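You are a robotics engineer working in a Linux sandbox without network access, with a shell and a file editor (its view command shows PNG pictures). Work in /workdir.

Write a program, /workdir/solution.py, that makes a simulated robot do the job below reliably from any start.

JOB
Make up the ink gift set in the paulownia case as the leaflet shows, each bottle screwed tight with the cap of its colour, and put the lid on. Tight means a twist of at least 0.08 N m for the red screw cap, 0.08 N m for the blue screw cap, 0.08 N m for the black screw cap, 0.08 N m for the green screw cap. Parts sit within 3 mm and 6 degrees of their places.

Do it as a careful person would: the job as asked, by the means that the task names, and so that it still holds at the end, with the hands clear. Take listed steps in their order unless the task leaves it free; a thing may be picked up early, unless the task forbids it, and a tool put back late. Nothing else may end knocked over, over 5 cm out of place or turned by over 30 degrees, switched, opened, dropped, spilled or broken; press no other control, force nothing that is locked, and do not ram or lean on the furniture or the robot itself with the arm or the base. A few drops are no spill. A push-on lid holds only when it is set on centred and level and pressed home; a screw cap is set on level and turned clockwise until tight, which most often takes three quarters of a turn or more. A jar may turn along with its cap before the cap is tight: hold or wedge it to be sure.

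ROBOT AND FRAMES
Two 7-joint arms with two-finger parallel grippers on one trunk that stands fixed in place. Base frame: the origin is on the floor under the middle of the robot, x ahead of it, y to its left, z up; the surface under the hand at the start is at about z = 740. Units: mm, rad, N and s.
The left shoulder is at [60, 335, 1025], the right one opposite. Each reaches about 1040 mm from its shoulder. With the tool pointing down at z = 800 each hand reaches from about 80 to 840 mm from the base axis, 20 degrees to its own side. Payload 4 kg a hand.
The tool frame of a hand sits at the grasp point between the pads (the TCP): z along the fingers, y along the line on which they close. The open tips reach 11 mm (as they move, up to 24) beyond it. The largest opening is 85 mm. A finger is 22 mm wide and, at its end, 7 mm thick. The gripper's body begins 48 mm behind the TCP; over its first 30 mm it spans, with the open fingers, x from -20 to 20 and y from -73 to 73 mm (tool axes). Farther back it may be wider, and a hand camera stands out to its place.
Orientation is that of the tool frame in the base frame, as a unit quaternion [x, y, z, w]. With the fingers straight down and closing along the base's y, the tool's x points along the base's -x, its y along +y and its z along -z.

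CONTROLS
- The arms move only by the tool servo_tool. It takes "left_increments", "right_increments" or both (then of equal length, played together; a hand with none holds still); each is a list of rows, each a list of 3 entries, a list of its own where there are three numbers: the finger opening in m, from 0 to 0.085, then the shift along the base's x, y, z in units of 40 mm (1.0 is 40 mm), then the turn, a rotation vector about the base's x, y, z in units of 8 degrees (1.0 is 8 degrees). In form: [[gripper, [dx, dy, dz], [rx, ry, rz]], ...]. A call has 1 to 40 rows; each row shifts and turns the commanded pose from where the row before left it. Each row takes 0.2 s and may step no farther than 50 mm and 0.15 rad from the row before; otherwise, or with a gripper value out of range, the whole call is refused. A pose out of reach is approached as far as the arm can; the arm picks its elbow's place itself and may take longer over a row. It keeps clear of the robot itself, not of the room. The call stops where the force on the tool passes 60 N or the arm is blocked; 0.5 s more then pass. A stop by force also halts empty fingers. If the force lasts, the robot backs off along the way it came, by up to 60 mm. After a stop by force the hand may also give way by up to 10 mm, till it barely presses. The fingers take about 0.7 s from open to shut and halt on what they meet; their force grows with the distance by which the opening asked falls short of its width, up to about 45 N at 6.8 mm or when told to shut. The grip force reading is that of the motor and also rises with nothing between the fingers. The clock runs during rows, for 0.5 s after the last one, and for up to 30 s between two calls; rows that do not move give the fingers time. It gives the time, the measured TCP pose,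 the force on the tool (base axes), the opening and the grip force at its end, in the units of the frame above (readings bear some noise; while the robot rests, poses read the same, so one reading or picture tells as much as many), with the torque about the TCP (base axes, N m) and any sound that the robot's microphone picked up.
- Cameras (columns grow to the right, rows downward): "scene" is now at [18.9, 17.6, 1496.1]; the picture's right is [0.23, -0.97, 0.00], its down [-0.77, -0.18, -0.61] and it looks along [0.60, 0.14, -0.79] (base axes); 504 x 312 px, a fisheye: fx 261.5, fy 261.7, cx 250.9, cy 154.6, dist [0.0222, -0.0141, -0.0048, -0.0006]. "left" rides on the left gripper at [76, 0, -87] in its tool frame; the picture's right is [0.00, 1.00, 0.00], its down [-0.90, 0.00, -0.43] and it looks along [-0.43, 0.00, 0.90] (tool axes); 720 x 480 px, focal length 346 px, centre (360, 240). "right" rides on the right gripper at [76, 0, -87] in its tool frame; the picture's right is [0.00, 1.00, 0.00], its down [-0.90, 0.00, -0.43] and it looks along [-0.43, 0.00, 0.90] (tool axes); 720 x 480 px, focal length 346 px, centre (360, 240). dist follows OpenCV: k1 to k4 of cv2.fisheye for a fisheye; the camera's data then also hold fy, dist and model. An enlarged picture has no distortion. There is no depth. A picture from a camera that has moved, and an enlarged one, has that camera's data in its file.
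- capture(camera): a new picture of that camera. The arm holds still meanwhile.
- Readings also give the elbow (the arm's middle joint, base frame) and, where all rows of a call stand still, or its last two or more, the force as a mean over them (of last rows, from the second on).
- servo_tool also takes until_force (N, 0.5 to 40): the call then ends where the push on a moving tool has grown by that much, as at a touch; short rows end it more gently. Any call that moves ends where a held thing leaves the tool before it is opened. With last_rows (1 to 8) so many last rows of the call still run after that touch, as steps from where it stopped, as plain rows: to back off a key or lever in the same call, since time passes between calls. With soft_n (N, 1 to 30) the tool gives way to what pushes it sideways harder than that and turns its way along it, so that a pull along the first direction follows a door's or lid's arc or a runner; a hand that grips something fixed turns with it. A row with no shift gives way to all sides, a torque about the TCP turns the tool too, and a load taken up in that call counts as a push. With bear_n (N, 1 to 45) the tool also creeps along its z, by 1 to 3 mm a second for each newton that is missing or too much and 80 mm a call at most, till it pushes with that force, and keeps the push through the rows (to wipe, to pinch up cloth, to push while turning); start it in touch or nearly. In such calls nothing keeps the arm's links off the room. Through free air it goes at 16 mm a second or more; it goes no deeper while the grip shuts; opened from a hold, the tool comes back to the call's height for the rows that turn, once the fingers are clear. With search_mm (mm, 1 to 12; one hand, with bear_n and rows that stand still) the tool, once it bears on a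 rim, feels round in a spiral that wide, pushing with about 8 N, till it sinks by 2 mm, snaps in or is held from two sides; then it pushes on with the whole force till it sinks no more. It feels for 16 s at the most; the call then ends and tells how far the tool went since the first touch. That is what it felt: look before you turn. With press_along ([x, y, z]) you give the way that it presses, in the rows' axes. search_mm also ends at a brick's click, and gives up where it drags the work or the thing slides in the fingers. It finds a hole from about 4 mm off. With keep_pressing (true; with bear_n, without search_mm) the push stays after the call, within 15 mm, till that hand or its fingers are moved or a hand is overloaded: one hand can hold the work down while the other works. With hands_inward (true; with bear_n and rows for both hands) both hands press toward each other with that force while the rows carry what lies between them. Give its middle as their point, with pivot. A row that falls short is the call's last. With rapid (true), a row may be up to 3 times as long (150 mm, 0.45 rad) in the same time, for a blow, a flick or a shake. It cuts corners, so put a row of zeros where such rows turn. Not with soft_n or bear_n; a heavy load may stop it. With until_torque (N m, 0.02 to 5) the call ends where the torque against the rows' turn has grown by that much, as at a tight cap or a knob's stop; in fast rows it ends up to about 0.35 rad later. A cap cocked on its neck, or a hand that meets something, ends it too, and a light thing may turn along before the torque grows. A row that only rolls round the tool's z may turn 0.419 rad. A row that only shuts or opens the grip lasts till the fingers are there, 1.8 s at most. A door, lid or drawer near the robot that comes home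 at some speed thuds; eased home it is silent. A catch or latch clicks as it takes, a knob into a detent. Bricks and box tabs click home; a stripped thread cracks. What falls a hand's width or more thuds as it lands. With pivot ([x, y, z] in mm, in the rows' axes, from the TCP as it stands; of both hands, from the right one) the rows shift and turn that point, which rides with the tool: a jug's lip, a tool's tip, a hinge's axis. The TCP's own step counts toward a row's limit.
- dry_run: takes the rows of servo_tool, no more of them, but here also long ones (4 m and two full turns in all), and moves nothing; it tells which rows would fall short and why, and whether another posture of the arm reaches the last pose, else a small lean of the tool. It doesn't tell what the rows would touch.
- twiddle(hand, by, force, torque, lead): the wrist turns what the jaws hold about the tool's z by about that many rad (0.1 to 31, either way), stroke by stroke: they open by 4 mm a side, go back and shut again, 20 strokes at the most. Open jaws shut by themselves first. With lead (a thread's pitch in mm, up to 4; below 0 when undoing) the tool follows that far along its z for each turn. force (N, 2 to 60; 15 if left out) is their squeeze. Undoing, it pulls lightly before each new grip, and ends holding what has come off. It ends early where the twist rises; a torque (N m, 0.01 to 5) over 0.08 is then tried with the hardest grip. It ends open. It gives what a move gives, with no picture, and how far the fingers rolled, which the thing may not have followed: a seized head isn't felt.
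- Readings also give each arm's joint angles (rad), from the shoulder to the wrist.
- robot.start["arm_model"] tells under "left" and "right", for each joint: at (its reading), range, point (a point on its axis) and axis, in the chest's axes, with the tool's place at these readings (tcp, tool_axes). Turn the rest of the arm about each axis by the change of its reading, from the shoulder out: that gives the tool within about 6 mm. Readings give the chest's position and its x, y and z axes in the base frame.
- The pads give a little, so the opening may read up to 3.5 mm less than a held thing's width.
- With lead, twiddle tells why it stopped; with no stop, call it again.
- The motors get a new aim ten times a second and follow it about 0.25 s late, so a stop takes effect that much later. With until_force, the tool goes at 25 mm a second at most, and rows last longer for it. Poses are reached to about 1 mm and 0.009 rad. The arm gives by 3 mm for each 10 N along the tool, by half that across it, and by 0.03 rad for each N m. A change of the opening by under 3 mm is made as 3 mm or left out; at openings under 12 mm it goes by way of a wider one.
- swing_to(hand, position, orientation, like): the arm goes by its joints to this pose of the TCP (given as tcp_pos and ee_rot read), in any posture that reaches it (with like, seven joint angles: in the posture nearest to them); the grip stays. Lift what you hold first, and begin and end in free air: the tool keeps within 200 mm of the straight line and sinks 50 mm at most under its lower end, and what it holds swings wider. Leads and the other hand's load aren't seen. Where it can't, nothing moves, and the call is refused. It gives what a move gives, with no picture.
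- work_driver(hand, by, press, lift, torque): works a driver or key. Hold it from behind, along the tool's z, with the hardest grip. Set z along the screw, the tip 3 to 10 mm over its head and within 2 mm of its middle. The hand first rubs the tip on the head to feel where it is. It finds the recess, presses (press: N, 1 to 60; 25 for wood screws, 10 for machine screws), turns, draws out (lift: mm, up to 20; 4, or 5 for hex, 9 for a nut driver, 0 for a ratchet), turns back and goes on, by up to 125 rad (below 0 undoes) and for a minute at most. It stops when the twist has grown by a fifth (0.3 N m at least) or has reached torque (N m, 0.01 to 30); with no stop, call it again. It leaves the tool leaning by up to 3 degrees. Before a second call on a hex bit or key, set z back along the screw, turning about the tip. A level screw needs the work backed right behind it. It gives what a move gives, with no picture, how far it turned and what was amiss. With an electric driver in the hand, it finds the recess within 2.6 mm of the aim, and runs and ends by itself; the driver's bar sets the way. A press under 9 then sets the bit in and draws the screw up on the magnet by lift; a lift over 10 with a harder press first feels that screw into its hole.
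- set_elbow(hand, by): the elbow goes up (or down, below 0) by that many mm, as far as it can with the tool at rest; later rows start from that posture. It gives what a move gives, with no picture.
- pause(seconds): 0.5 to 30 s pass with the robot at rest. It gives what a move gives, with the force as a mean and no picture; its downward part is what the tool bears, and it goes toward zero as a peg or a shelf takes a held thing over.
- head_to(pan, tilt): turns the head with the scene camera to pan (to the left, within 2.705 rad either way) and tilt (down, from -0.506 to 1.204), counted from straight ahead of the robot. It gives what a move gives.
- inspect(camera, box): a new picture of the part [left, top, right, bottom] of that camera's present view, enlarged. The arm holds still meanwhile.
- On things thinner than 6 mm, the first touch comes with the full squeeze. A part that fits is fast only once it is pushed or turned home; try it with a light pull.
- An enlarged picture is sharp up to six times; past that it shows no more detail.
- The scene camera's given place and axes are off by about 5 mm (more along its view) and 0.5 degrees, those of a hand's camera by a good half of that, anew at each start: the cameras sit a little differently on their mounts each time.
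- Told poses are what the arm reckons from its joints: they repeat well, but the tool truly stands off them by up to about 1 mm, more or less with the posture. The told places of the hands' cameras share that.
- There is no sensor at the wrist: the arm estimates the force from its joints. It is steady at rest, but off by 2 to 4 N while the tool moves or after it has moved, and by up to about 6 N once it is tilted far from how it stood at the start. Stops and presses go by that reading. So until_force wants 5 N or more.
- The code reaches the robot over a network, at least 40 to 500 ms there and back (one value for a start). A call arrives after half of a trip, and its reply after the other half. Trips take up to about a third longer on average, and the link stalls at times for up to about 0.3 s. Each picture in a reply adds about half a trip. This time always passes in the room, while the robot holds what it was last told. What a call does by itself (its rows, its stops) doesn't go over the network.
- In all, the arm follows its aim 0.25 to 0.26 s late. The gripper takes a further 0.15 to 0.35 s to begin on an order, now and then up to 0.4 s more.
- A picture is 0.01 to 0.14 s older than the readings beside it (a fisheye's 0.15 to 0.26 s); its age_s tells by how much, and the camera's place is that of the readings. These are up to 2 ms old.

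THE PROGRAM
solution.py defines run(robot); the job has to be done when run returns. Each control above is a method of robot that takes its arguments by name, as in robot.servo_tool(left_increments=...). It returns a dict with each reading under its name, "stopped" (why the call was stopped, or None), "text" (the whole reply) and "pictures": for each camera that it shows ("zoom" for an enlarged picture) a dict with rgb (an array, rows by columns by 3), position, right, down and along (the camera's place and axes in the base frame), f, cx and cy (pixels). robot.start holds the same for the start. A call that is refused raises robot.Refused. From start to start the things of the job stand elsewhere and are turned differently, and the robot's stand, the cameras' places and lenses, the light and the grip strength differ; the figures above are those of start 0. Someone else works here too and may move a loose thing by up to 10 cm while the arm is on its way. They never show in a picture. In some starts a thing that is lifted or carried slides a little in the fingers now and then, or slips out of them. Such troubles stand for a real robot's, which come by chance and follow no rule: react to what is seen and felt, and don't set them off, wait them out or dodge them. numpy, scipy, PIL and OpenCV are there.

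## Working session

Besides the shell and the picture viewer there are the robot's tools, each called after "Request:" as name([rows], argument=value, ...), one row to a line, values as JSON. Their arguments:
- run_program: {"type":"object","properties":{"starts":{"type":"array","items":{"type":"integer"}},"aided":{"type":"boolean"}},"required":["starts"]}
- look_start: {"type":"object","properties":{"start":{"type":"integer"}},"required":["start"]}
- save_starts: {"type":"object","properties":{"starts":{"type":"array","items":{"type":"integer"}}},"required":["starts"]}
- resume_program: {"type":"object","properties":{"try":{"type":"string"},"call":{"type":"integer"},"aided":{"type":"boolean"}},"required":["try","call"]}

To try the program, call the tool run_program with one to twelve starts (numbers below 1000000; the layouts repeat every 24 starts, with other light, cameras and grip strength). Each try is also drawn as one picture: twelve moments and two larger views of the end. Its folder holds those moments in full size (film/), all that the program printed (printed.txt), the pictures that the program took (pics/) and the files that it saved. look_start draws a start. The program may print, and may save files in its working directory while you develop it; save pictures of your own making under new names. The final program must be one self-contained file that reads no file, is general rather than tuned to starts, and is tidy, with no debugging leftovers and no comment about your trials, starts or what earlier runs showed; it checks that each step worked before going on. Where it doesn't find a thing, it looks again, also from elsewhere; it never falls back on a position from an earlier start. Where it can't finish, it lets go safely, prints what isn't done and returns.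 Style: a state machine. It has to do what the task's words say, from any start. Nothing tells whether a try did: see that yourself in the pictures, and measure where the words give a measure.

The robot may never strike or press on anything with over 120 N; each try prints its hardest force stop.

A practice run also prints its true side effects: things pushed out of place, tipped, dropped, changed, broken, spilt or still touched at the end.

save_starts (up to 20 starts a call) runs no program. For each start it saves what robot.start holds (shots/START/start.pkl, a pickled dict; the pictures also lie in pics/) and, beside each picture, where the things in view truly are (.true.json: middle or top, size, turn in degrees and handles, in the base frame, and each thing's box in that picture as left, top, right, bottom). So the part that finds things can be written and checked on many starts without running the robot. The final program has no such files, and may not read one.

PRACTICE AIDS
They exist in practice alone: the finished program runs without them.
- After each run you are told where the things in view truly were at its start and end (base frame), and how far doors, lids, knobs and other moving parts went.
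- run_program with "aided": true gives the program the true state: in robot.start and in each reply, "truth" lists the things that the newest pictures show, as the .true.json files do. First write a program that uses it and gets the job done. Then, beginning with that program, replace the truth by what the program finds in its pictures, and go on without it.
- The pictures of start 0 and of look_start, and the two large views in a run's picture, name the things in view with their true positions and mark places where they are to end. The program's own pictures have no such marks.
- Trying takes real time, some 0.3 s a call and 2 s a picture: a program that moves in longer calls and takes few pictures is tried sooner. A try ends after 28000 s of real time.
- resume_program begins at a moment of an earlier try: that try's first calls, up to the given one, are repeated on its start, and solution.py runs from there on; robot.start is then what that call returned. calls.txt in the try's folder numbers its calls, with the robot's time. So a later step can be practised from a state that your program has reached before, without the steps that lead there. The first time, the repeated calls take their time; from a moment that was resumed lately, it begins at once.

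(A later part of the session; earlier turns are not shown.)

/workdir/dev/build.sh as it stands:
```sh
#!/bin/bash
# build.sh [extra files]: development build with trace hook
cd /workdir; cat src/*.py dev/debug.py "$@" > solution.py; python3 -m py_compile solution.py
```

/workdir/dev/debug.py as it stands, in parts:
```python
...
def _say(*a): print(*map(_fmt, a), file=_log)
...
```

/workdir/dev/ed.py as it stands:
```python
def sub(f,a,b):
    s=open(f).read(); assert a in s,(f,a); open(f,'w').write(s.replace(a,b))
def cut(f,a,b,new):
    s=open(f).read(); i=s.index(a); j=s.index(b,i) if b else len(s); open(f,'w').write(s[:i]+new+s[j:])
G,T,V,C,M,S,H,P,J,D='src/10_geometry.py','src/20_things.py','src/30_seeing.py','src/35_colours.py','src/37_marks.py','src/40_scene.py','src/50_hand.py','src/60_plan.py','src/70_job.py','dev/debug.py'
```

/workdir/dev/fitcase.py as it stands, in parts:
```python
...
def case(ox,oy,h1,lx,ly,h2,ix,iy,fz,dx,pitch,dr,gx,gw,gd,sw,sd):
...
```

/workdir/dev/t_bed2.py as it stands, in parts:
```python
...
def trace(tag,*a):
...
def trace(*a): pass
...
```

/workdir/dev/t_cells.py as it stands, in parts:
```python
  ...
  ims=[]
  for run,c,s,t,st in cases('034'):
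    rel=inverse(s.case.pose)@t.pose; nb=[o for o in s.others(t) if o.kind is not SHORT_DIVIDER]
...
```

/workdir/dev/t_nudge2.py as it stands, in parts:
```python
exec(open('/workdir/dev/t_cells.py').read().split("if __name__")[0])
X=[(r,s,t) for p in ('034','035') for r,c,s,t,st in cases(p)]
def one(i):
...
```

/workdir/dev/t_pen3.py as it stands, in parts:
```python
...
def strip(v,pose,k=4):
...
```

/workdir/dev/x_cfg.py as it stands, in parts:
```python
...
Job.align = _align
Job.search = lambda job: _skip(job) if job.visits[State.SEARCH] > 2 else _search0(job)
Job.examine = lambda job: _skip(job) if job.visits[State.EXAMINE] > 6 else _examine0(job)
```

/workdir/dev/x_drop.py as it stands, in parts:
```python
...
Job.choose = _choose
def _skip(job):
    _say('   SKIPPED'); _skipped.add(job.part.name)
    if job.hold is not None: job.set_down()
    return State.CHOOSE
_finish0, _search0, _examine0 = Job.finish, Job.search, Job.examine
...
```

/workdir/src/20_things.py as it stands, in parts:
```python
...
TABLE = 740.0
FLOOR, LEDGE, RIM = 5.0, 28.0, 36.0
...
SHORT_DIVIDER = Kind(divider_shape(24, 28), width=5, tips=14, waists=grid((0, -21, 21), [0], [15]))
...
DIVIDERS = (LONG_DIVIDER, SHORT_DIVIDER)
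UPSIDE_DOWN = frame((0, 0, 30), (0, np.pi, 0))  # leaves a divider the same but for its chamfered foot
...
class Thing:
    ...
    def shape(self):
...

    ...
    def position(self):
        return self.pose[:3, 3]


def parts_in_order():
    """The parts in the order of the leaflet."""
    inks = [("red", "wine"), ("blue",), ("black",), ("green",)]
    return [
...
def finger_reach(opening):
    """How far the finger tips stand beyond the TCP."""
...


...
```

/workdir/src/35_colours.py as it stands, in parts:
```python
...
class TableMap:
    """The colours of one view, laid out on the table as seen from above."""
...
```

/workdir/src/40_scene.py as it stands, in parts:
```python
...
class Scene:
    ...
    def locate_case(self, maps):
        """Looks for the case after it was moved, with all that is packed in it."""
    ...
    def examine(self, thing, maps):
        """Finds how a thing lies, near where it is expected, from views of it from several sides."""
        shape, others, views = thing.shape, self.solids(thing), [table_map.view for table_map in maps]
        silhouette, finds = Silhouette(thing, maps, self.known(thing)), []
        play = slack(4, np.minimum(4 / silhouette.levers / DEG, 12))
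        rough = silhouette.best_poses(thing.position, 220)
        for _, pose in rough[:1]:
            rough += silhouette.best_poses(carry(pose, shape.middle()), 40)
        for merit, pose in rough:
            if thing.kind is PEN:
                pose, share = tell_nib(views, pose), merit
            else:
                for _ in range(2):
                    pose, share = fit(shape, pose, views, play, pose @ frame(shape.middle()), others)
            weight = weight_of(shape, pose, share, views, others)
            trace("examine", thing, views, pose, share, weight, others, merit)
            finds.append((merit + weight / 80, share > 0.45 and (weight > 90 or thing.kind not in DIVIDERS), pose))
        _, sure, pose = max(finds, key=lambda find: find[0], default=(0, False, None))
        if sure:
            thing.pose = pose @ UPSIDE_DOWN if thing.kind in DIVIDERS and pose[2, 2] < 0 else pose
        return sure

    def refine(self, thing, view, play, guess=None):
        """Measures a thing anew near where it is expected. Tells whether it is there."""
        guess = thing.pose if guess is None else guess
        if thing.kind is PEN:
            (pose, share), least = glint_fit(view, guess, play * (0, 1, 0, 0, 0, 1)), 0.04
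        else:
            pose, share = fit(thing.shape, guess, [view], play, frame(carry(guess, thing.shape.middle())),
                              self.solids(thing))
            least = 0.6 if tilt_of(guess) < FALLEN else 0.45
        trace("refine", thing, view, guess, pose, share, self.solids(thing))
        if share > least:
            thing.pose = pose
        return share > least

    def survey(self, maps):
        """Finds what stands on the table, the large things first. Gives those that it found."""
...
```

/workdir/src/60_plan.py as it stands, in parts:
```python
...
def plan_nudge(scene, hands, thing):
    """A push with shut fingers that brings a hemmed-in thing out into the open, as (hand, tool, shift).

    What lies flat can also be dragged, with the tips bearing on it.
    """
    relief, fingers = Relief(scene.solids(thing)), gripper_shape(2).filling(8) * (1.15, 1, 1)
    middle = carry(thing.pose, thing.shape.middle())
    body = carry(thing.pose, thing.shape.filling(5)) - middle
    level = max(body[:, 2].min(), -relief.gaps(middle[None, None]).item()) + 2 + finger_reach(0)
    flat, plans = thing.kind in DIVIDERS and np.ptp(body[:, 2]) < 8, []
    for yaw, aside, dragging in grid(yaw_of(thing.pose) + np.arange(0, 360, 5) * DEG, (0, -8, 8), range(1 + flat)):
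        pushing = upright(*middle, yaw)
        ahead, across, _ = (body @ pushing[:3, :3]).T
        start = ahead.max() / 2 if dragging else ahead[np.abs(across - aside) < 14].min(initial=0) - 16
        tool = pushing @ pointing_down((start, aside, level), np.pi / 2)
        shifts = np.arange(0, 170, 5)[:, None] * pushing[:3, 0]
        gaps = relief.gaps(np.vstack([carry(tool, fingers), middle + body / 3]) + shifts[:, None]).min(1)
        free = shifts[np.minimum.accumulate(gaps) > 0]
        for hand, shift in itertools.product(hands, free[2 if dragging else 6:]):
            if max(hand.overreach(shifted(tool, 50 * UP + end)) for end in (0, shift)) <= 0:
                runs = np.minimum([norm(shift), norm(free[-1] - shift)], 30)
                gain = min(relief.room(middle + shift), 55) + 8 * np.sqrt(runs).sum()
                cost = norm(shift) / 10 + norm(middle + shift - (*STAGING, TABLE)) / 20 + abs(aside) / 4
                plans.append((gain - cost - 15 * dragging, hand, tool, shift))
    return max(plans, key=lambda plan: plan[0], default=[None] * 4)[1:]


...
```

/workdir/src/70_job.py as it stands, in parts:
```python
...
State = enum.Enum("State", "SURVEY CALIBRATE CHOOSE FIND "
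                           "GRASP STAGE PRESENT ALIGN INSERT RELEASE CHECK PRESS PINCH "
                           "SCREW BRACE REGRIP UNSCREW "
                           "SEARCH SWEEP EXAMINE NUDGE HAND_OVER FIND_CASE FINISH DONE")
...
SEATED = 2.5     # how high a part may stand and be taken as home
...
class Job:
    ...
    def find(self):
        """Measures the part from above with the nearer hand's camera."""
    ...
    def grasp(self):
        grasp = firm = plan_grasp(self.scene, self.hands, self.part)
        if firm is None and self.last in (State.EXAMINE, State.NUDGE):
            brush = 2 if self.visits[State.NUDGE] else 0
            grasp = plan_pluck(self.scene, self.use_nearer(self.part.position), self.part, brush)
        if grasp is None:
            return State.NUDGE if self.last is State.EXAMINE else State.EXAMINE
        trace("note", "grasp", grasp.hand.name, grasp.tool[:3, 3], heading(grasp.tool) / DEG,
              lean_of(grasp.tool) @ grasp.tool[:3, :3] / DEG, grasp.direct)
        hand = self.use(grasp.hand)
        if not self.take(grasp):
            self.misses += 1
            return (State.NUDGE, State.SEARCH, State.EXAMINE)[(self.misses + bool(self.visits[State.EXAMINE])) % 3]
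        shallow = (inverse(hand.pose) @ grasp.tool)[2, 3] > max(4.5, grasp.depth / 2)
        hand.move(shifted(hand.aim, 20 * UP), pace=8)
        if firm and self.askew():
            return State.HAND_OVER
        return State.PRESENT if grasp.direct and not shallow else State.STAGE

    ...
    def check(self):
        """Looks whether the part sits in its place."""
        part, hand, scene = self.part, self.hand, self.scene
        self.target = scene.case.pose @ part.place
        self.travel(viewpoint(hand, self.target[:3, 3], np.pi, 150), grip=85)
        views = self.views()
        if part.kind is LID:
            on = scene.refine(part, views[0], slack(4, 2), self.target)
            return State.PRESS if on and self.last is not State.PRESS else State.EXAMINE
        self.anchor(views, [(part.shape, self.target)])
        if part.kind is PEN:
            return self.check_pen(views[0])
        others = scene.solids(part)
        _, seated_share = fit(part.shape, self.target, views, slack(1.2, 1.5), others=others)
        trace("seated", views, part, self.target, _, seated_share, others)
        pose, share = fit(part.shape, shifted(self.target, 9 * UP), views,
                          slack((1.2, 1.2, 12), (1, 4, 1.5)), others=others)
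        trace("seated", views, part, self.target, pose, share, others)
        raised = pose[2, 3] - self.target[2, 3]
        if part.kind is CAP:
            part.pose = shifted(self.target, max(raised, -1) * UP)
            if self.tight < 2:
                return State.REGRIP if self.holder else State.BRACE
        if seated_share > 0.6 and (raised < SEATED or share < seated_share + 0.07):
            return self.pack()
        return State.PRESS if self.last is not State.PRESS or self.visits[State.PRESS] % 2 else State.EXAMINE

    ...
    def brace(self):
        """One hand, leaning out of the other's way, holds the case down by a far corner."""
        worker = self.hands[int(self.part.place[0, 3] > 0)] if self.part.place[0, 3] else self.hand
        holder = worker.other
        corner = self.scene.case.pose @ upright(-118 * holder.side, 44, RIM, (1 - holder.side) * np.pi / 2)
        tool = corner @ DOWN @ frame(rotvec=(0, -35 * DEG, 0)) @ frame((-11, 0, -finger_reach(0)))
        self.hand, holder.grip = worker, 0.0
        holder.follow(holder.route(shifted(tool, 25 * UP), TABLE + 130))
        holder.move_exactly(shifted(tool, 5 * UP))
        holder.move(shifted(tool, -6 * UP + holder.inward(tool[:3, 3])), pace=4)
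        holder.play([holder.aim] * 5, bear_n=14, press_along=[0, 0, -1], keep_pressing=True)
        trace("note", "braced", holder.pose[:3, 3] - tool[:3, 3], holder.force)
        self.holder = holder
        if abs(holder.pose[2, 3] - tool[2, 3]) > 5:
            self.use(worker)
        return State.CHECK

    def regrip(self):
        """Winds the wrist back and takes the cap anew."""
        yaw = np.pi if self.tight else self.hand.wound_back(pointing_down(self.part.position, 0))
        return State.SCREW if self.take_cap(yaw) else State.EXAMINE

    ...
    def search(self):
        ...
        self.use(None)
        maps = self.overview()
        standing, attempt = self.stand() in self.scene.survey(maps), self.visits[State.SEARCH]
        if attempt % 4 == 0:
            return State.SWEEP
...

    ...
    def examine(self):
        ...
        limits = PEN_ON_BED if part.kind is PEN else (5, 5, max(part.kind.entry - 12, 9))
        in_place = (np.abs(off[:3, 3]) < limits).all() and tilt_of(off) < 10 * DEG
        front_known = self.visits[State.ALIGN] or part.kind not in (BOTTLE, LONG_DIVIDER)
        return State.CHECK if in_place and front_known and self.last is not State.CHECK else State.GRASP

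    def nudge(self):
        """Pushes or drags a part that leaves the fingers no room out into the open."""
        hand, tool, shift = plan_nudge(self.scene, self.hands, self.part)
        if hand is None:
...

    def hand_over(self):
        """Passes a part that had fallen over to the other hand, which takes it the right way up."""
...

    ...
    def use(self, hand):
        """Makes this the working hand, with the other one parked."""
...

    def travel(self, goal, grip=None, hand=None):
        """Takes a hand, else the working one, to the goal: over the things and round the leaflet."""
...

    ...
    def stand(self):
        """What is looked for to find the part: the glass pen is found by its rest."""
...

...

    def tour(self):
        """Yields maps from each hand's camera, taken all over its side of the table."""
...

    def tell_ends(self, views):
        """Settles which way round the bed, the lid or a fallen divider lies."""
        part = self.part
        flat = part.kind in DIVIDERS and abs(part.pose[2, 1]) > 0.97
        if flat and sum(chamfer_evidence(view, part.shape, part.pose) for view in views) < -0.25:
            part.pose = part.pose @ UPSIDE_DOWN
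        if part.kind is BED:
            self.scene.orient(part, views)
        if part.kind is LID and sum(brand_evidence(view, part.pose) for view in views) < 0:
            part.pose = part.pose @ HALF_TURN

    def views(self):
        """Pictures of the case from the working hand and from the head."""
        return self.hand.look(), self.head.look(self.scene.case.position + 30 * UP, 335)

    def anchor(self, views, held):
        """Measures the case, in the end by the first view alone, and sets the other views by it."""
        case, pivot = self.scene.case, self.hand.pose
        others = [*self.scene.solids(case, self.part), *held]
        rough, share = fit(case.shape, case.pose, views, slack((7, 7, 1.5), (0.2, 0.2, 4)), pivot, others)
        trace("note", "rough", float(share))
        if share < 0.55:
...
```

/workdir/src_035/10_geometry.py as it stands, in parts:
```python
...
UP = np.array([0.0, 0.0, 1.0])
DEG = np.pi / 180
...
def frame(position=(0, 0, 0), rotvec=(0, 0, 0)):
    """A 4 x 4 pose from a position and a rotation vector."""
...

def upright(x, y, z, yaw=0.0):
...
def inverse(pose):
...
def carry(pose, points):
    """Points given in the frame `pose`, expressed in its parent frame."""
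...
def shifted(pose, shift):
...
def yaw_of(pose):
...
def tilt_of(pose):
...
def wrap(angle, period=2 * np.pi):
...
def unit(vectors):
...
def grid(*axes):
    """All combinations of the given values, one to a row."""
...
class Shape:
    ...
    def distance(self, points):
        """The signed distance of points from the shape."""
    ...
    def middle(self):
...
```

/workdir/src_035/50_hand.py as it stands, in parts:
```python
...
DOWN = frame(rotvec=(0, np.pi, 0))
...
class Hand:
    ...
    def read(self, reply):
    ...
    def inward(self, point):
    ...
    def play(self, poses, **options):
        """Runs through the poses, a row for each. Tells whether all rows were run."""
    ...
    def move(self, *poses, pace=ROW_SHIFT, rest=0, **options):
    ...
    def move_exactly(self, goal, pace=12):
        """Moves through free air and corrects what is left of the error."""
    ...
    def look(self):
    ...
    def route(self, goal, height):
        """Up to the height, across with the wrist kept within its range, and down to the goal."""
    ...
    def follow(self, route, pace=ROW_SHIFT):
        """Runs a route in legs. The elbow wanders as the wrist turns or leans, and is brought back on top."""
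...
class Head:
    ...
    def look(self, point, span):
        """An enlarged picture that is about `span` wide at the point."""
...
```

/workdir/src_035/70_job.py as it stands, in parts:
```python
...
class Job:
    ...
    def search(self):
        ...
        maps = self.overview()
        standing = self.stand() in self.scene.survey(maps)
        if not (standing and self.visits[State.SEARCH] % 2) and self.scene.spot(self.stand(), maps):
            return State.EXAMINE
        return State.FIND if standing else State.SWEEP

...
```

```bash
cd /workdir; export OMP_NUM_THREADS=1 OPENBLAS_NUM_THREADS=1; sed -i "s/cases('034')/cases(sys.argv[1])/" dev/t_cells.py; python3 dev/t_cells.py 036; awk '/call 602/,/FINISH/' runs/036_start30/log.txt | cut -c1-160 | head; awk '/call 434/,/call 467/' runs/036_start28/log.txt | grep -v "examine" | cut -c1-200
```

```text
24 1 [-67. -20.   8.] x [ 1.  -0.3 -0. ] z [0.3 1.  0. ] gap -0.5 w 48 2nd True
24 4 [ 91. -19.   7.] x [ 1.   0.2 -0. ] z [-0.2  1.   0. ] gap -5.3 w 30 2nd False
25 1 [-84. -23.   6.] x [ 1. -0.  0.] z [-0.  -1.   0.1] gap -5.1 w 48 2nd True
25 2 [-38. -22.   9.] x [ 1.   0.1 -0.1] z [ 0.1 -1.   0.1] gap -0.0 w 48 2nd True
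25 3 [-79. -23.   7.] x [1. 0. 0.] z [ 0. -1.  0.] gap -0.8 w 48 2nd True
== CHECK short divider 4 call 602 t 1336
   rough 0.92
   anchor [0.15 -0.15 1.07 -0.04 0.04 -0.23] 0.93 d271
   register [-0.34 0.13 -0.14 0.03 0.02 -0.03] 0.92
   ends 0.97
   seated [0.00 0.01 0.00 -0.01 0.01 -0.11] 1.00 T:[0.83 0.19 -3.91] yaw 179.9 tilt 0 d272
   seated [-0.35 -0.04 4.94 -0.16 -0.45 -0.06] 0.97 T:[0.36 0.19 1.02] yaw 179.9 tilt 0 d274
== CHOOSE short divider 4 call 607 t 1339
== FINISH  call 607 t 1339
== EXAMINE short divider 3 call 434 t 1123
   TRUTH short divider [528.0, -23.0, 747.0] -90.00 90
   TRUTH short divider [529.0, -95.0, 760.0] -180.00 0
   TRUTH short divider [534.0, -114.0, 763.0] 6.00 90
   TRUTH short divider [713.0, 189.0, 763.0] 12.00 0
== GRASP short divider 3 call 456 t 1167
   grasp right [534.3 -114.1 780.0] -173.22 [-0.00 0.00 -0.00] False
   refine [0.54 0.20 -0.23 0.19 -0.19 -0.00] 0.87 T:[-0.08 -0.36 -0.83] yaw 136.7 tilt 90 d203
   stopped in row 6 (right hand): FORCE's line, as far along as the tool got
   NOT TAKEN 37.60 [2.70 -2.60 1.70] [0.00 0.16 18.0 -0.00 -0.01 0.26]
== EXAMINE short divider 3 call 466 t 1218
   TRUTH short divider [528.0, -24.0, 747.0] -90.00 90
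   TRUTH short divider [528.0, -95.0, 760.0] -180.00 0
   TRUTH short divider [530.0, -116.0, 762.0] 0.00 90
   TRUTH short divider [713.0, 189.0, 763.0] 12.00 0
== GRASP short divider 3 call 480 t 1242
   grasp right [531.6 -115.9 778.9] -178.47 [-0.00 0.00 0.00] False
   refine [0.24 0.44 0.02 0.30 -0.36 0.01] 0.83 T:[1.98 0.13 -0.42] yaw -37.1 tilt 90 d218
   stopped in row 6 (right hand): FORCE's line, as far along as the tool got
   NOT TAKEN 38.00 [0.90 -1.40 2.30] [0.21 0.46 18.8 -0.23 0.11 -0.05]
== NUDGE short divider 3 call 490 t 1292
   nudge left [533.6 -147.4 770.8 179.9 4.57 -0.00] [-1.52 30.0 0.00]
== EXAMINE short divider 3 call 502 t 1319
   TRUTH short divider [529.0, -3.0, 747.0] -91.00 90
   TRUTH short divider [528.0, -73.0, 760.0] 180.00 0
   TRUTH short divider [528.0, -91.0, 759.0] -1.00 90
   TRUTH short divider [713.0, 189.0, 763.0] 12.00 0
== GRASP short divider 3 call 522 t 1359
   grasp right [525.6 -73.4 781.6] -179.72 [-0.05 0.14 0.00] True
   refine [0.00 0.09 0.06 0.00 -0.00 -0.53] 0.94 T:[-2.36 -0.47 -1.22] yaw -0.2 tilt 0 d237
   stopped in row 4 (right hand): FORCE's line, as far along as the tool got
   NOT TAKEN 21.20 [1.60 -1.80 0.50] [-0.79 0.47 8.49 -0.16 -0.32 0.13]
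== SEARCH short divider 3 call 532 t 1409
   locate lid 0.79/0.95 [729.3 -343.6] 0.60/0.93 [728.6 -344.4] T:[1.35 2.42 -0.06] yaw 0.5 tilt 0
   locate divider rack 0.80/0.94 [706.5 280.3] 0.67/0.73 [710.6 267.3] T:[-6.50 91.3 -14.5] yaw 90.5 tilt 0
   locate pen bed 0.78/0.78 [634.5 -452.2] 0.65/0.50 [604.4 -450.4] T:[0.52 2.79 -0.08] yaw 179.6 tilt 0
   locate pen rest 0.32/0.93 [641.4 -24.1] 0.23/0.39 [639.5 6.51] T:[-0.58 11.9 -8.00] yaw 179.6 tilt 88
   slots 0.64 0.70 0.72
   locate red bottle 0.63/0.78 [414.8 -108.9] 0.63/0.78 [414.7 -108.9] T:[1.76 2.07 -0.06] yaw -90.2 tilt 0
   locate blue bottle 0.64/0.76 [301.4 265.8] 0.66/0.70 [302.1 267.3] T:[0.41 -0.21 -0.02] yaw -90.0 tilt 0
   locate black bottle 0.50/0.65 [495.7 355.3] 0.50/0.58 [495.3 354.8] T:[-1.27 0.26 -0.06] yaw -2.1 tilt 0
   locate green bottle 0.55/0.72 [537.8 505.2] 0.55/0.65 [537.4 504.8] T:[-1.16 0.16 -0.09] yaw 89.0 tilt 0
   locate cup 0.51/0.88 [536.2 -365.0] 0.21/0.37 [570.1 -386.1] T:[1.16 1.95 -0.26] yaw -108.0 tilt 0
   locate red cap 0.84/0.99 [498.1 -283.8] 0.83/0.98 [497.4 -284.6] T:[1.13 2.20 -0.27] yaw 9.0 tilt 0
   locate blue cap 0.89/0.99 [722.3 -14.8] 0.30/0.20 [745.1 -15.0] T:[-0.67 2.18 -0.27] yaw -25.0 tilt 0
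   locate black cap 0.64/0.94 [434.8 -491.2] 0.25/0.83 [501.6 -213.9] T:[0.78 2.82 -0.26] yaw -148.0 tilt 0
   locate green cap 0.81/0.97 [382.2 -213.7] 0.80/0.98 [381.4 -214.5] T:[-30.8 -102.7 -17.3] yaw -156.0 tilt 0
== FIND short divider 3 call 542 t 1427
   refine [1.52 8.18 -0.07 -0.00 -0.00 0.07] 0.74 T:[-14.0 67.3 -0.09] yaw 0.5 tilt 0 d238
== GRASP short divider 3 call 548 t 1451
   grasp left [699.0 256.3 785.8] -167.47 [-0.00 0.01 0.00] True
   refine [-1.98 -1.43 0.06 -0.00 -0.00 0.17] 0.33 T:[-15.6 65.5 -0.03] yaw 0.7 tilt 0 d239
== EXAMINE short divider 3 call 551 t 1457
   TRUTH short divider [529.0, -3.0, 747.0] -91.00 90
   TRUTH short divider [528.0, -73.0, 760.0] 180.00 0
   TRUTH short divider [529.0, -91.0, 759.0] -1.00 90
   TRUTH short divider [713.0, 189.0, 763.0] 12.00 0
== SEARCH short divider 3 call 566 t 1484
   locate lid 0.79/0.94 [729.4 -343.6] 0.60/0.93 [728.6 -344.4] T:[1.35 2.37 -0.06] yaw 0.5 tilt 0
   locate divider rack 0.72/0.93 [706.5 280.2] 0.59/0.74 [710.6 267.3] T:[-6.49 91.2 -14.5] yaw 90.5 tilt 0
   locate pen bed 0.78/0.77 [634.7 -452.3] 0.65/0.52 [609.8 -450.8] T:[0.68 2.74 -0.07] yaw 179.6 tilt 0
   locate pen rest 0.32/0.94 [641.5 -24.1] 0.23/0.41 [639.7 3.76] T:[-0.54 11.9 -8.00] yaw 179.5 tilt 88
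   slots 0.65 0.69 0.73
   locate red bottle 0.62/0.79 [414.7 -108.9] 0.62/0.79 [414.7 -108.9] T:[1.73 2.12 -0.06] yaw -90.6 tilt 0
   locate blue bottle 0.65/0.75 [301.4 265.6] 0.65/0.68 [301.5 266.3] T:[0.36 -0.39 -0.02] yaw -90.2 tilt 0
   locate black bottle 0.50/0.66 [495.9 355.3] 0.50/0.60 [495.3 354.7] T:[-1.12 0.27 -0.06] yaw -1.1 tilt 0
   locate green bottle 0.55/0.67 [537.9 505.0] 0.55/0.66 [538.0 504.4] T:[-1.10 -0.03 -0.08] yaw 88.3 tilt 0
   locate cup 0.51/0.87 [536.2 -365.1] 0.11/0.41 [789.0 137.3] T:[1.15 1.92 -0.26] yaw -108.0 tilt 0
   locate red cap 0.83/0.99 [498.1 -283.8] 0.83/0.99 [497.4 -284.6] T:[1.11 2.19 -0.28] yaw 9.0 tilt 0
   locate blue cap 0.89/0.98 [722.3 -14.7] 0.29/0.20 [745.0 -15.3] T:[-0.72 2.27 -0.27] yaw -25.0 tilt 0
   locate black cap 0.64/0.95 [434.8 -491.2] 0.25/0.80 [604.4 -382.1] T:[0.80 2.83 -0.27] yaw -148.0 tilt 0
   locate green cap 0.80/0.99 [382.2 -213.8] 0.79/0.97 [381.3 -214.5] T:[-30.8 -102.8 -17.3] yaw -156.0 tilt 0
   spot 3.68 3.62 3.49 3.47 3.36 3.20 3.17 3.14 [514.1 -1.52 793.4 -121.9 121.6 -9.91]
== EXAMINE short divider 3 call 574 t 1525
   TRUTH short divider [529.0, -3.0, 747.0] -91.00 90
   TRUTH short divider [528.0, -73.0, 760.0] 180.00 0
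   TRUTH short divider [529.0, -91.0, 759.0] -1.00 90
   TRUTH short divider [713.0, 189.0, 763.0] 12.00 0
== GRASP short divider 3 call 592 t 1581
   grasp right [529.0 -72.4 781.9] 179.99 [-7.24 -0.26 0.00] True
   refine [-0.00 0.12 0.01 0.00 0.00 0.02] 0.97 T:[0.94 -2.39 -0.84] yaw 0.0 tilt 0 d269
   stopped in row 5 (right hand): FORCE's line, as far along as the tool got
   NOT TAKEN 20.80 [0.80 -1.50 2.70] [-0.48 0.31 7.70 0.21 -0.48 -0.15]
== NUDGE short divider 3 call 603 t 1632
== SEARCH short divider 3 call 603 t 1632
   SKIPPED
== CHOOSE short divider 3 call 603 t 1632
== FIND short divider 4 call 603 t 1632
   refine [1.00 0.71 0.03 0.00 0.00 0.03] 0.97 T:[0.08 1.17 0.01] yaw 0.5 tilt 0 d270
== GRASP short divider 4 call 612 t 1652
   grasp left [713.1 190.2 785.9] -167.51 [-0.00 0.01 0.00] True
   refine [-0.31 -0.10 -0.08 0.00 -0.00 0.13] 0.80 T:[-0.20 1.01 -0.07] yaw 0.6 tilt 0 d271
   closed 4.80 [-0.50 1.30 0.60] [0.00 -0.01 0.25 0.21 0.15 -0.22]
== PRESENT short divider 4 call 619 t 1665
   rough 0.57
   anchor [-1.48 12.9 1.22 0.10 -0.04 -0.34] 0.61 d272
   register [-4.33 0.41 -0.29 -0.04 0.07 -0.11] 0.65
   ends 0.34
== FIND_CASE short divider 4 call 625 t 1679
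   locate case 0.67/0.75 [549.4 -96.1] 0.35/0.40 [548.5 -193.3] T:[-4.56 1.89 -1.96] yaw -179.5 tilt 0
   case [549.4 -96.1 740.0 -0.00 -0.00 -90.5]
== PRESENT short divider 4 call 629 t 1688
   rough 0.89
   anchor [-0.46 -0.28 1.13 -0.02 -0.07 0.06] 0.97 d273
   register [-0.16 -0.16 -0.33 -0.03 0.02 -0.03] 0.86
   ends 0.94
   inhand [-1.32 0.33 -0.52 0.03 0.02 0.01] 0.89 T:[-0.12 1.90 0.55] yaw 0.6 tilt 0 d274
   inhand [-1.30 0.30 -1.45 0.04 -0.21 0.10] 0.94 T:[-0.09 1.90 1.48] yaw 0.5 tilt 0 d276
   inhand [-1.30 0.24 -1.49 0.04 -0.23 0.25] 0.95 T:[-0.03 1.87 1.51] yaw 0.3 tilt 0 d278
   front 1.00
== ALIGN short divider 4 call 634 t 1699
   SLIP [536.1 -158.8 814.6 0.04 0.08 -68.2]
== EXAMINE short divider 4 call 638 t 1708
   TRUTH short divider [530.0, -2.0, 747.0] -91.00 90
   TRUTH short divider [529.0, -73.0, 760.0] 180.00 0
   TRUTH short divider [529.0, -91.0, 759.0] -1.00 90
   TRUTH short divider [537.0, -161.0, 760.0] -70.00 0
== GRASP short divider 4 call 659 t 1750
== NUDGE short divider 4 call 659 t 1750
== GRASP short divider 4 call 659 t 1750
   grasp right [536.5 -90.7 785.9] -178.36 [-0.00 0.00 -0.00] False
   refine [0.00 -0.01 0.14 0.02 -0.04 -0.00] 1.00 T:[1.12 0.53 0.07] yaw 154.5 tilt 90 d294
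   NOT TAKEN 34.80 [0.80 -1.40 0.90] [0.08 -0.14 0.55 0.11 0.12 -0.10]
== SEARCH short divider 4 call 669 t 1805
   locate lid 0.79/0.95 [729.4 -343.6] 0.60/0.93 [728.6 -344.3] T:[1.38 2.43 -0.08] yaw 0.5 tilt 0
   locate divider rack 0.79/0.93 [706.5 280.2] 0.65/0.72 [711.5 263.3] T:[209.5 -74.8 -16.5] yaw 28.5 tilt 0
   locate pen bed 0.78/0.79 [634.6 -452.2] 0.65/0.52 [611.7 -450.9] T:[0.58 2.80 -0.07] yaw 179.6 tilt 0
   locate pen rest 0.32/0.99 [641.5 -24.1] 0.22/0.46 [640.3 -1.46] T:[-0.51 11.9 -8.03] yaw 179.5 tilt 88
   slots 0.65 0.68 0.74
   locate red bottle 0.62/0.78 [414.7 -108.8] 0.62/0.77 [414.8 -108.8] T:[1.73 2.16 -0.05] yaw -0.9 tilt 0
   locate blue bottle 0.66/0.69 [302.0 267.1] 0.64/0.68 [301.5 267.4] T:[0.96 1.05 -0.00] yaw -0.6 tilt 0
   locate black bottle 0.50/0.68 [495.7 355.2] 0.17/0.89 [412.3 -109.2] T:[-1.27 0.22 -0.05] yaw -3.2 tilt 0
   locate green bottle 0.56/0.69 [538.0 505.1] 0.56/0.58 [537.6 504.9] T:[-0.99 0.06 -0.08] yaw 88.0 tilt 0
   locate cup 0.51/0.87 [536.2 -365.0] 0.22/0.37 [569.7 -386.9] T:[1.17 2.00 -0.26] yaw -108.0 tilt 0
   locate red cap 0.84/0.99 [498.1 -283.7] 0.82/0.99 [497.4 -284.6] T:[1.09 2.27 -0.27] yaw 9.0 tilt 0
   locate blue cap 0.88/0.97 [722.3 -14.8] 0.30/0.22 [745.2 -14.3] T:[-0.69 2.18 -0.27] yaw -25.0 tilt 0
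   locate black cap 0.65/0.94 [434.8 -491.1] 0.28/0.79 [510.0 -221.2] T:[0.79 2.91 -0.27] yaw -148.0 tilt 0
   locate green cap 0.81/0.98 [382.1 -213.7] 0.79/0.97 [381.4 -214.4] T:[-30.9 -102.7 -17.3] yaw -156.0 tilt 0
== FIND short divider 4 call 679 t 1823
   refine [2.11 8.50 0.00 -0.00 0.00 -0.07] 0.69 T:[-10.5 215.0 15.0] yaw -12.6 tilt 0 d295
== GRASP short divider 4 call 685 t 1848
   grasp left [712.5 198.0 785.9] -167.62 [-0.00 0.01 0.00] True
   refine [4.05 -1.83 -0.16 0.00 0.00 0.06] 0.40 T:[-6.18 214.1 14.8] yaw -12.6 tilt 0 d296
== EXAMINE short divider 4 call 688 t 1853
   TRUTH short divider [527.0, -5.0, 747.0] -89.00 90
   TRUTH short divider [529.0, -76.0, 760.0] -178.00 0
   TRUTH short divider [529.0, -93.0, 759.0] 1.00 90
   TRUTH short divider [540.0, -162.0, 760.0] -68.00 0
== GRASP short divider 4 call 703 t 1880
   grasp left [747.8 239.1 794.0] 102.61 [0.13 -1.83 0.00] True
   refine [-0.24 -0.89 0.12 0.01 -0.00 -0.21] 0.79 T:[249.8 -115.1 6.24] yaw -151.6 tilt 0 d309
   NOT TAKEN 0.00 [-1.30 1.00 2.10] [-0.27 -0.05 0.05 -0.09 0.27 -0.06]
== NUDGE short divider 4 call 711 t 1924
   nudge left [766.2 247.9 782.8 100.1 149.6 -0.00] [-124.8 -51.5 0.00]
== EXAMINE short divider 4 call 719 t 1947
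   TRUTH short divider [527.0, -5.0, 747.0] -89.00 90
   TRUTH short divider [529.0, -76.0, 760.0] -178.00 0
   TRUTH short divider [529.0, -93.0, 759.0] 1.00 90
   TRUTH short divider [540.0, -162.0, 760.0] -68.00 0
== SEARCH short divider 4 call 734 t 1974
   locate lid 0.79/0.95 [729.4 -343.7] 0.61/0.93 [728.7 -344.4] T:[1.41 2.35 -0.07] yaw 0.5 tilt 0
   locate divider rack 0.76/0.95 [706.5 280.2] 0.61/0.70 [711.4 264.2] T:[209.5 -74.8 -16.5] yaw 28.5 tilt 0
   locate pen bed 0.78/0.77 [634.6 -452.3] 0.65/0.50 [611.4 -450.9] T:[0.62 2.71 -0.07] yaw 179.6 tilt 0
   locate pen rest 0.31/0.99 [641.6 -24.1] 0.22/0.44 [628.7 3.25] T:[-0.39 11.9 -8.03] yaw 179.4 tilt 88
   slots 0.65 0.70 0.77
   locate red bottle 0.62/0.78 [414.7 -108.8] 0.62/0.78 [414.8 -108.8] T:[1.75 2.16 -0.05] yaw -1.3 tilt 0
   locate blue bottle 0.64/0.75 [301.4 265.8] 0.64/0.65 [300.9 267.4] T:[0.43 -0.22 -0.01] yaw -89.7 tilt 0
   locate black bottle 0.51/0.69 [495.6 355.3] 0.51/0.59 [495.3 354.8] T:[-1.43 0.34 -0.05] yaw -3.6 tilt 0
   locate green bottle 0.55/0.69 [538.0 505.0] 0.55/0.61 [538.0 505.1] T:[-0.98 0.04 -0.08] yaw 88.2 tilt 0
   locate cup 0.50/0.86 [536.2 -365.1] 0.22/0.37 [566.1 -386.5] T:[1.16 1.93 -0.26] yaw -108.0 tilt 0
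   locate red cap 0.83/0.99 [497.4 -284.6] 0.83/0.99 [498.1 -283.9] T:[0.42 1.42 -0.28] yaw 9.0 tilt 0
   locate blue cap 0.88/0.98 [722.5 -14.8] 0.25/0.20 [745.1 -15.5] T:[-0.52 2.19 -0.29] yaw -25.0 tilt 0
   locate black cap 0.64/0.94 [434.8 -491.2] 0.27/0.71 [502.1 -216.8] T:[0.77 2.81 -0.26] yaw -148.0 tilt 0
   locate green cap 0.80/0.98 [381.5 -214.4] 0.80/0.97 [382.2 -213.8] T:[-31.5 -103.4 -17.3] yaw -156.0 tilt 0
   spot 3.83 3.73 3.64 3.56 3.51 3.47 3.32 3.27 2.44 [507.3 -3.25 801.7 -125.3 121.4 -7.89]
== EXAMINE short divider 4 call 743 t 2016
   TRUTH short divider [527.0, -5.0, 747.0] -89.00 90
   TRUTH short divider [529.0, -76.0, 760.0] -178.00 0
   TRUTH short divider [529.0, -93.0, 759.0] 1.00 90
   TRUTH short divider [540.0, -162.0, 760.0] -68.00 0
== SEARCH short divider 4 call 761 t 2070
   SKIPPED
== CHOOSE short divider 4 call 761 t 2070
== FINISH  call 761 t 2070Traceback (most recent call last):
  File "/workdir/dev/t_cells.py", line 19, in <module>
    v=view_of(picfiles(run)[c],err=st['head']); ims.append(cv2.putText(crop(v,t.shape,t.pose,size=250,pad=60,draw=False),run[-2:]+' '+t.name[-1],(5,20),0,.6,(0,255,255),2))
              ~~~~~~~~~~~~~^^^
KeyError: 461
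```

View /workdir/view/a.jpg

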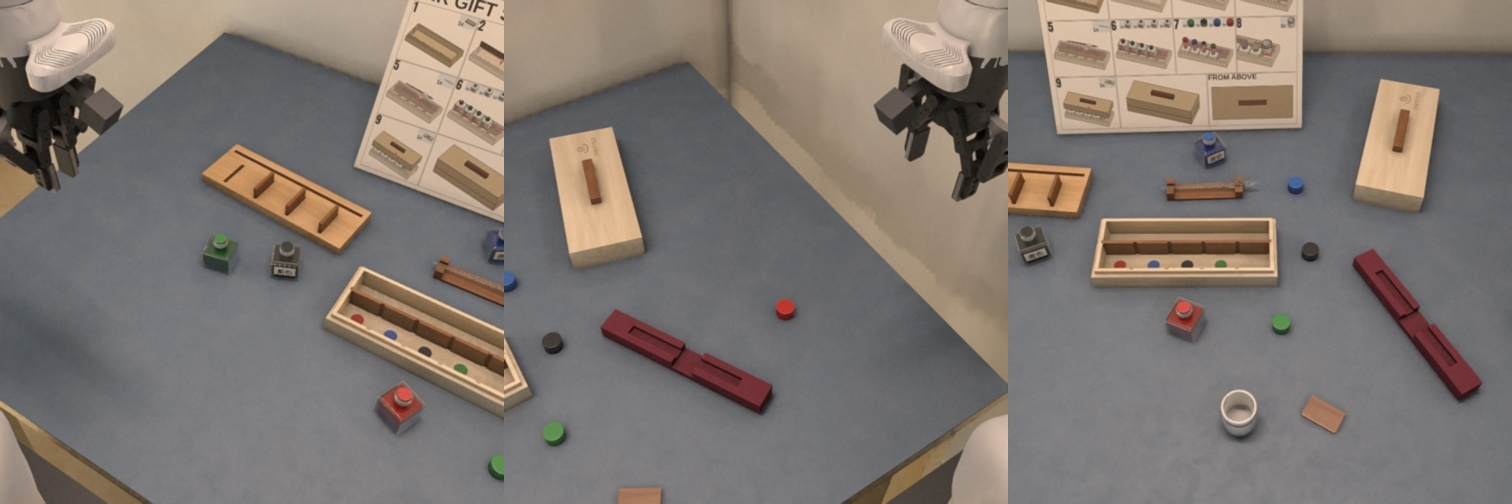

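```bash
cd /workdir; export OMP_NUM_THREADS=1 OPENBLAS_NUM_THREADS=1; cat > /tmp/e5.py <<'E'
exec(open('dev/ed.py').read())
cut(S,"            finds.append((merit + weight / 80, share > 0.45 and","    def refine(",'''            buried = any(other.distance(carry(inverse(place) @ pose, shape.middle())) < 0 for other, place in others)
            if thing.kind not in DIVIDERS or (weight > 90 and not buried):  # much here looks like a divider
                finds.append((merit + weight / 80, share, pose))
        _, share, pose = max(finds, key=lambda find: find[0], default=(0, 0, None))
        if share > 0.45:
            thing.pose = pose @ UPSIDE_DOWN if thing.kind in DIVIDERS and pose[2, 2] < 0 else pose
        return share > 0.45

''')
sub(T,'''        return self.pose[:3, 3]

''','''        return self.pose[:3, 3]

    def lies_flat(self):
        return self.kind in DIVIDERS and abs(self.pose[2, 1]) > 0.97

''')
sub(J,'''        flat = part.kind in DIVIDERS and abs(part.pose[2, 1]) > 0.97
        if flat and sum(''','''        if part.lies_flat() and sum(''')
sub(P,'''    flat, plans = thing.kind in DIVIDERS and np.ptp(body[:, 2]) < 8, []
    for yaw, aside, dragging in grid(yaw_of(thing.pose) + np.arange(0, 360, 5) * DEG, (0, -8, 8), range(1 + flat)):
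''','''    yaws, plans = yaw_of(thing.pose) + np.arange(0, 360, 5) * DEG, []
    for yaw, aside, dragging in grid(yaws, (0, -8, 8), range(1 + thing.lies_flat())):
''')
sub(J,'''            return (State.NUDGE, State.SEARCH, State.EXAMINE)[(self.misses + bool(self.visits[State.EXAMINE])) % 3]
''','''            if self.last is State.FIND and (self.misses % 2 or self.part.kind in DIVIDERS):
                return State.SEARCH
            return (State.SEARCH, State.EXAMINE, State.EXAMINE, State.NUDGE)[self.misses % 4]
''')
sub(J,'''        in_place = (np.abs(off[:3, 3]) < limits).all() and tilt_of(off) < 10 * DEG
''','''        twist = wrap(yaw_of(off), 2 * np.pi / part.kind.sides) if part.kind.sides else 0
        in_place = (np.abs(off[:3, 3]) < limits).all() and max(tilt_of(off), abs(twist)) < 10 * DEG
''')
cut(J,'''        """One hand, leaning out of the other's way''',"    def regrip(",'''        self.hold_case(self.part.place[0, 3])
        return State.CHECK

''')
sub(J,'''    def travel(self, goal''','''    def hold_case(self, along):
        """One hand holds the case down by a far corner, leaning out of the way of work that far along it."""
        worker = self.hands[int(along > 0)] if along else self.hand
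        holder = worker.other
        corner = self.scene.case.pose @ upright(-118 * holder.side, 44, RIM, (1 - holder.side) * np.pi / 2)
        tool = corner @ DOWN @ frame(rotvec=(0, -35 * DEG, 0)) @ frame((-11, 0, -finger_reach(0)))
        self.hand, holder.grip = worker, 0.0
        holder.follow(holder.route(shifted(tool, 25 * UP), TABLE + 130))
        holder.move_exactly(shifted(tool, 5 * UP))
        holder.move(shifted(tool, -6 * UP + holder.inward(tool[:3, 3])), pace=4)
        holder.play([holder.aim] * 5, bear_n=14, press_along=[0, 0, -1], keep_pressing=True)
        trace("note", "braced", holder.pose[:3, 3] - tool[:3, 3], holder.force)
        self.holder = holder
        if abs(holder.pose[2, 3] - tool[2, 3]) > 5:
            self.use(worker)

    def travel(self, goal''')
cut(J,'''        hand, tool, shift = plan_nudge(self.scene, self.hands''',"    def hand_over(",'''        part = self.part
        along, across, _ = carry(inverse(self.scene.case.pose) @ part.pose, part.shape.middle())
        in_case = abs(along) < 120 and abs(across) < 42
        hand, tool, shift = plan_nudge(self.scene, [self.hands[int(along > 0)]] if in_case else self.hands, part)
        if hand is None:
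            return State.GRASP if self.visits[State.NUDGE] == 1 else State.SEARCH
        trace("note", "nudge", hand.name, tool, shift)
        self.use(hand)
        self.travel(shifted(tool, 50 * UP), grip=0)
        if in_case and part.kind is SHORT_DIVIDER:
            self.hold_case(along)
        hand.move_exactly(shifted(tool, 40 * UP))
        if hand.move(tool, pace=8, until_force=12):
            hand.move(shifted(tool, shift), pace=5, until_force=12)
        part.pose = shifted(part.pose, (hand.pose - tool)[:3, 3] * (1, 1, 0))
        hand.move(shifted(hand.aim, 5 * (UP - unit(shift))), pace=5)
        return State.FIND_CASE if in_case else State.EXAMINE

''')
E
python3 /tmp/e5.py; grep -n "def find_case" -A13 src/70_job.py; grep -n "def wrap" -A3 src/10_geometry.py; grep -h "braced" runs/03*/log.txt runs/02[2-4]*/log.txt | head -3
python3 - <<'E'
import re,glob,collections
R=collections.defaultdict(list)
for f in glob.glob('/workdir/runs/0[23]*/log.txt'):
    S=[];pushed=False
    for l in open(f):
        m=re.match(r'== (\w+) (.*) ?call',l)
        if m:
            part=re.sub(r' \d|red |blue |black |green ','',m[2].strip());S=[]
            if m[1]=='INSERT': pushed=False
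        if l.startswith('   pushed'): pushed=True
        m=re.match(r'\s+seated \[(.*?)\] (\S+)',l)
        if m:
            S.append((float(m[1].split()[2]),float(m[2])))
            if len(S)==2: R[part].append((S[0][1],S[1][0],S[1][1],pushed))
for k,v in R.items(): print(k,len(v),'pushed',sum(x[3] for x in v),'press now',sum(not(x[0]>.6 and (x[1]<2.5 or x[2]<x[0]+.07)) for x in v),'strict',sum(not(x[0]>.6 and (x[1]<2.5 or x[2]<x[0]-.1)) for x in v))
E
```

```text
425:    def find_case(self):
426-        """Takes the hand out of the head's view, and looks for the case."""
427-        hand = self.use(self.hand)
428-        self.travel(shifted(hand.aim, (380, 380 * hand.side, TABLE + 150) - hand.aim[:3, 3]))
429-        self.part.pose = None if self.hold is None else hand.pose @ self.hold
430-        found = self.scene.locate_case([TableMap(self.head.look(self.scene.case.position, 620))])
431-        self.part.pose = self.scene.case.pose @ self.part.place
432-        if not found:
433-            return State.FIND_CASE
434-        trace("note", "case", self.scene.case.pose)
435-        return State.CHECK if self.hold is None else State.PRESENT
436-
437-    def finish(self):
438-        """Lets go of what is still held, in its place or on the table, and clears the hands."""
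67:def wrap(angle, period=2 * np.pi):
68-    return (angle + period / 2) % period - period / 2
69-
70-
   braced [-0.84 0.08 -0.41] [-3.50 -0.40 14.9]
   braced [0.76 0.68 -0.71] [-1.10 -2.30 15.0]
   braced [0.14 0.52 -0.31] [-1.40 1.20 14.3]
short divider 243 pushed 28 press now 6 strict 74
long divider 93 pushed 0 press now 0 strict 0
pen bed 75 pushed 0 press now 0 strict 0
bottle 137 pushed 6 press now 5 strict 5
cap 369 pushed 0 press now 153 strict 166
cup 33 pushed 2 press now 1 strict 1
```

```bash
cd /workdir; export OMP_NUM_THREADS=1 OPENBLAS_NUM_THREADS=1; cat > /tmp/e6.py <<'E'
exec(open('dev/ed.py').read())
sub(J,'''        return State.FIND_CASE if in_case else State.EXAMINE
''','''        if in_case:
            self.use(None)
            self.locate_case()
        return State.EXAMINE
''')
sub(J,"        found = self.scene.locate_case([TableMap(self.head.look(self.scene.case.position, 620))])\n","        found = self.locate_case()\n")
sub(J,'''    def tour(self):''','''    def locate_case(self):
        return self.scene.locate_case([TableMap(self.head.look(self.scene.case.position, 620))])

    def tour(self):''')
sub(J,'''        if seated_share > 0.6 and (raised < SEATED or share < seated_share + 0.07):
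''','''        doubt = -0.1 if part.kind is SHORT_DIVIDER else 0.07  # seen end on, it looks much the same when raised
        if seated_share > 0.6 and (raised < SEATED or share < seated_share + doubt):
''')
sub(J,'''        standing, attempt = self.stand() in self.scene.survey(maps), self.visits[State.SEARCH]
''','''        standing = self.stand() in self.scene.survey(maps)
        attempt = self.visits[State.SEARCH] + (self.part.kind in DIVIDERS and self.visits[State.PRESENT] > 0)
''')
E
python3 /tmp/e6.py; sed -i "s/for p in ('034','035')/for p in ('036',)/" dev/t_nudge2.py; python3 dev/t_nudge2.py | cut -c1-170
python3 - <<'E'
s=open('/workdir/dev/x_cfg.py').read()
s=s.replace("Job.search = lambda job: _skip(job) if job.visits[State.SEARCH] > 2","def _skip(job):\n    _say('   SKIPPED'); job.part = job.part if job.hold is not None else None; return _finish0(job)\nJob.search = lambda job: _skip(job) if job.visits[State.SEARCH] > 2")
open('/workdir/dev/x_cfg.py','w').write(s)
E
dev/build.sh dev/x_drop.py dev/x_cfg.py
```

```text
036_start24 1 [-67. -20.   8.] x [ 1.  -0.3 -0. ] z [0.3 1.  0. ] nudge from [-53. -21.   7.] by [30. -0.  0.] 1 s pluck2
036_start24 4 [ 91. -19.   7.] x [ 1.   0.2 -0. ] z [-0.2  1.   0. ] nudge from [ 78. -21.   7.] by [-15.  -2.   0.] 1 s -
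036_start25 1 [-84. -23.   6.] x [ 1. -0.  0.] z [-0.  -1.   0.1] -
036_start25 2 [-38. -22.   9.] x [ 1.   0.1 -0.1] z [ 0.1 -1.   0.1] pluck0
036_start25 3 [-79. -23.   7.] x [1. 0. 0.] z [ 0. -1.  0.] pluck2
036_start25 4 [31. 27.  6.] x [1.  0.1 0. ] z [ 0.1 -1.   0. ] pluck0
036_start27 1 [-50. -21.   8.] x [1.  0.3 0. ] z [ 0.3 -1.   0.1] nudge from [ -8. -16.   7.] by [-30.  -4.   0.] 1 s pluck2
036_start28 1 [-93. -17.   7.] x [ 1. -0.  0.] z [-0. -1.  0.] nudge from [-80. -18.   7.] by [30. -3.  0.] 1 s -
036_start28 2 [-93. -20.   7.] x [-1.   0.   0.1] z [-0. -1.  0.] nudge from [-81. -21.   7.] by [30. -3.  0.] 1 s -
036_start28 3 [ -1. -17.  22.] x [-0.   0.8  0.6] z [-1. -0.  0.] pluck0
036_start28 4 [ -5. -19.  19.] x [-0.  -0.9 -0.5] z [-1.  -0.   0.1] pluck0
036_start29 1 [-25. -22.   6.] x [ 1.  -0.3 -0. ] z [-0.3 -1.   0. ] nudge from [-66. -14.   7.] by [30. -5.  0.] 1 s pluck2
036_start29 4 [ 69. -19.   6.] x [1.  0.3 0. ] z [ 0.3 -1.   0. ] nudge from [ 83. -20.   7.] by [10. -1.  0.] 1 s pluck2
036_start30 4 [ 54. -23.   8.] x [-1.  -0.1  0. ] z [ 0.1 -1.   0.1] nudge from [ 67. -24.   7.] by [10. -1.  0.] 1 s -
```

```bash
cd /workdir; export OMP_NUM_THREADS=1 OPENBLAS_NUM_THREADS=1; cat > /tmp/e7.py <<'E'
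exec(open('dev/ed.py').read())
sub(P,"ahead.max() / 2 if dragging","ahead.max() / 4 if dragging")
sub(P,"middle + body / 3])","middle + body / 3 + 2 * UP])")
E
python3 /tmp/e7.py; python3 dev/t_nudge2.py | sed -E 's/ x \[.*z \[[^]]*\]//' | cut -c1-170; dev/build.sh dev/x_drop.py dev/x_cfg.py
```

```text
036_start24 1 [-67. -20.   8.] nudge from [-60. -21.   7.] by [30. -3.  0.] 1 s pluck2
036_start24 4 [ 91. -19.   7.] nudge from [ 85. -20.   7.] by [-20.  -3.   0.] 1 s -
036_start25 1 [-84. -23.   6.] nudge from [-78. -23.   7.] by [30.  1.  0.] 1 s -
036_start25 2 [-38. -22.   9.] pluck0
036_start25 3 [-79. -23.   7.] pluck2
036_start25 4 [31. 27.  6.] pluck0
036_start27 1 [-50. -21.   8.] nudge from [ -8. -16.   7.] by [-30.  -4.   0.] 1 s pluck2
036_start28 1 [-93. -17.   7.] nudge from [-87. -17.   7.] by [30. -3.  0.] 1 s -
036_start28 2 [-93. -20.   7.] nudge from [-87. -20.   7.] by [30. -3.  0.] 1 s -
036_start28 3 [ -1. -17.  22.] pluck0
036_start28 4 [ -5. -19.  19.] pluck0
036_start29 1 [-25. -22.   6.] nudge from [-66. -14.   7.] by [30. -5.  0.] 1 s pluck2
036_start29 4 [ 69. -19.   6.] nudge from [ 76. -20.   7.] by [10. -2.  0.] 1 s pluck2
036_start30 4 [ 54. -23.   8.] nudge from [ 60. -24.   7.] by [15. -1.  0.] 1 s -
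```

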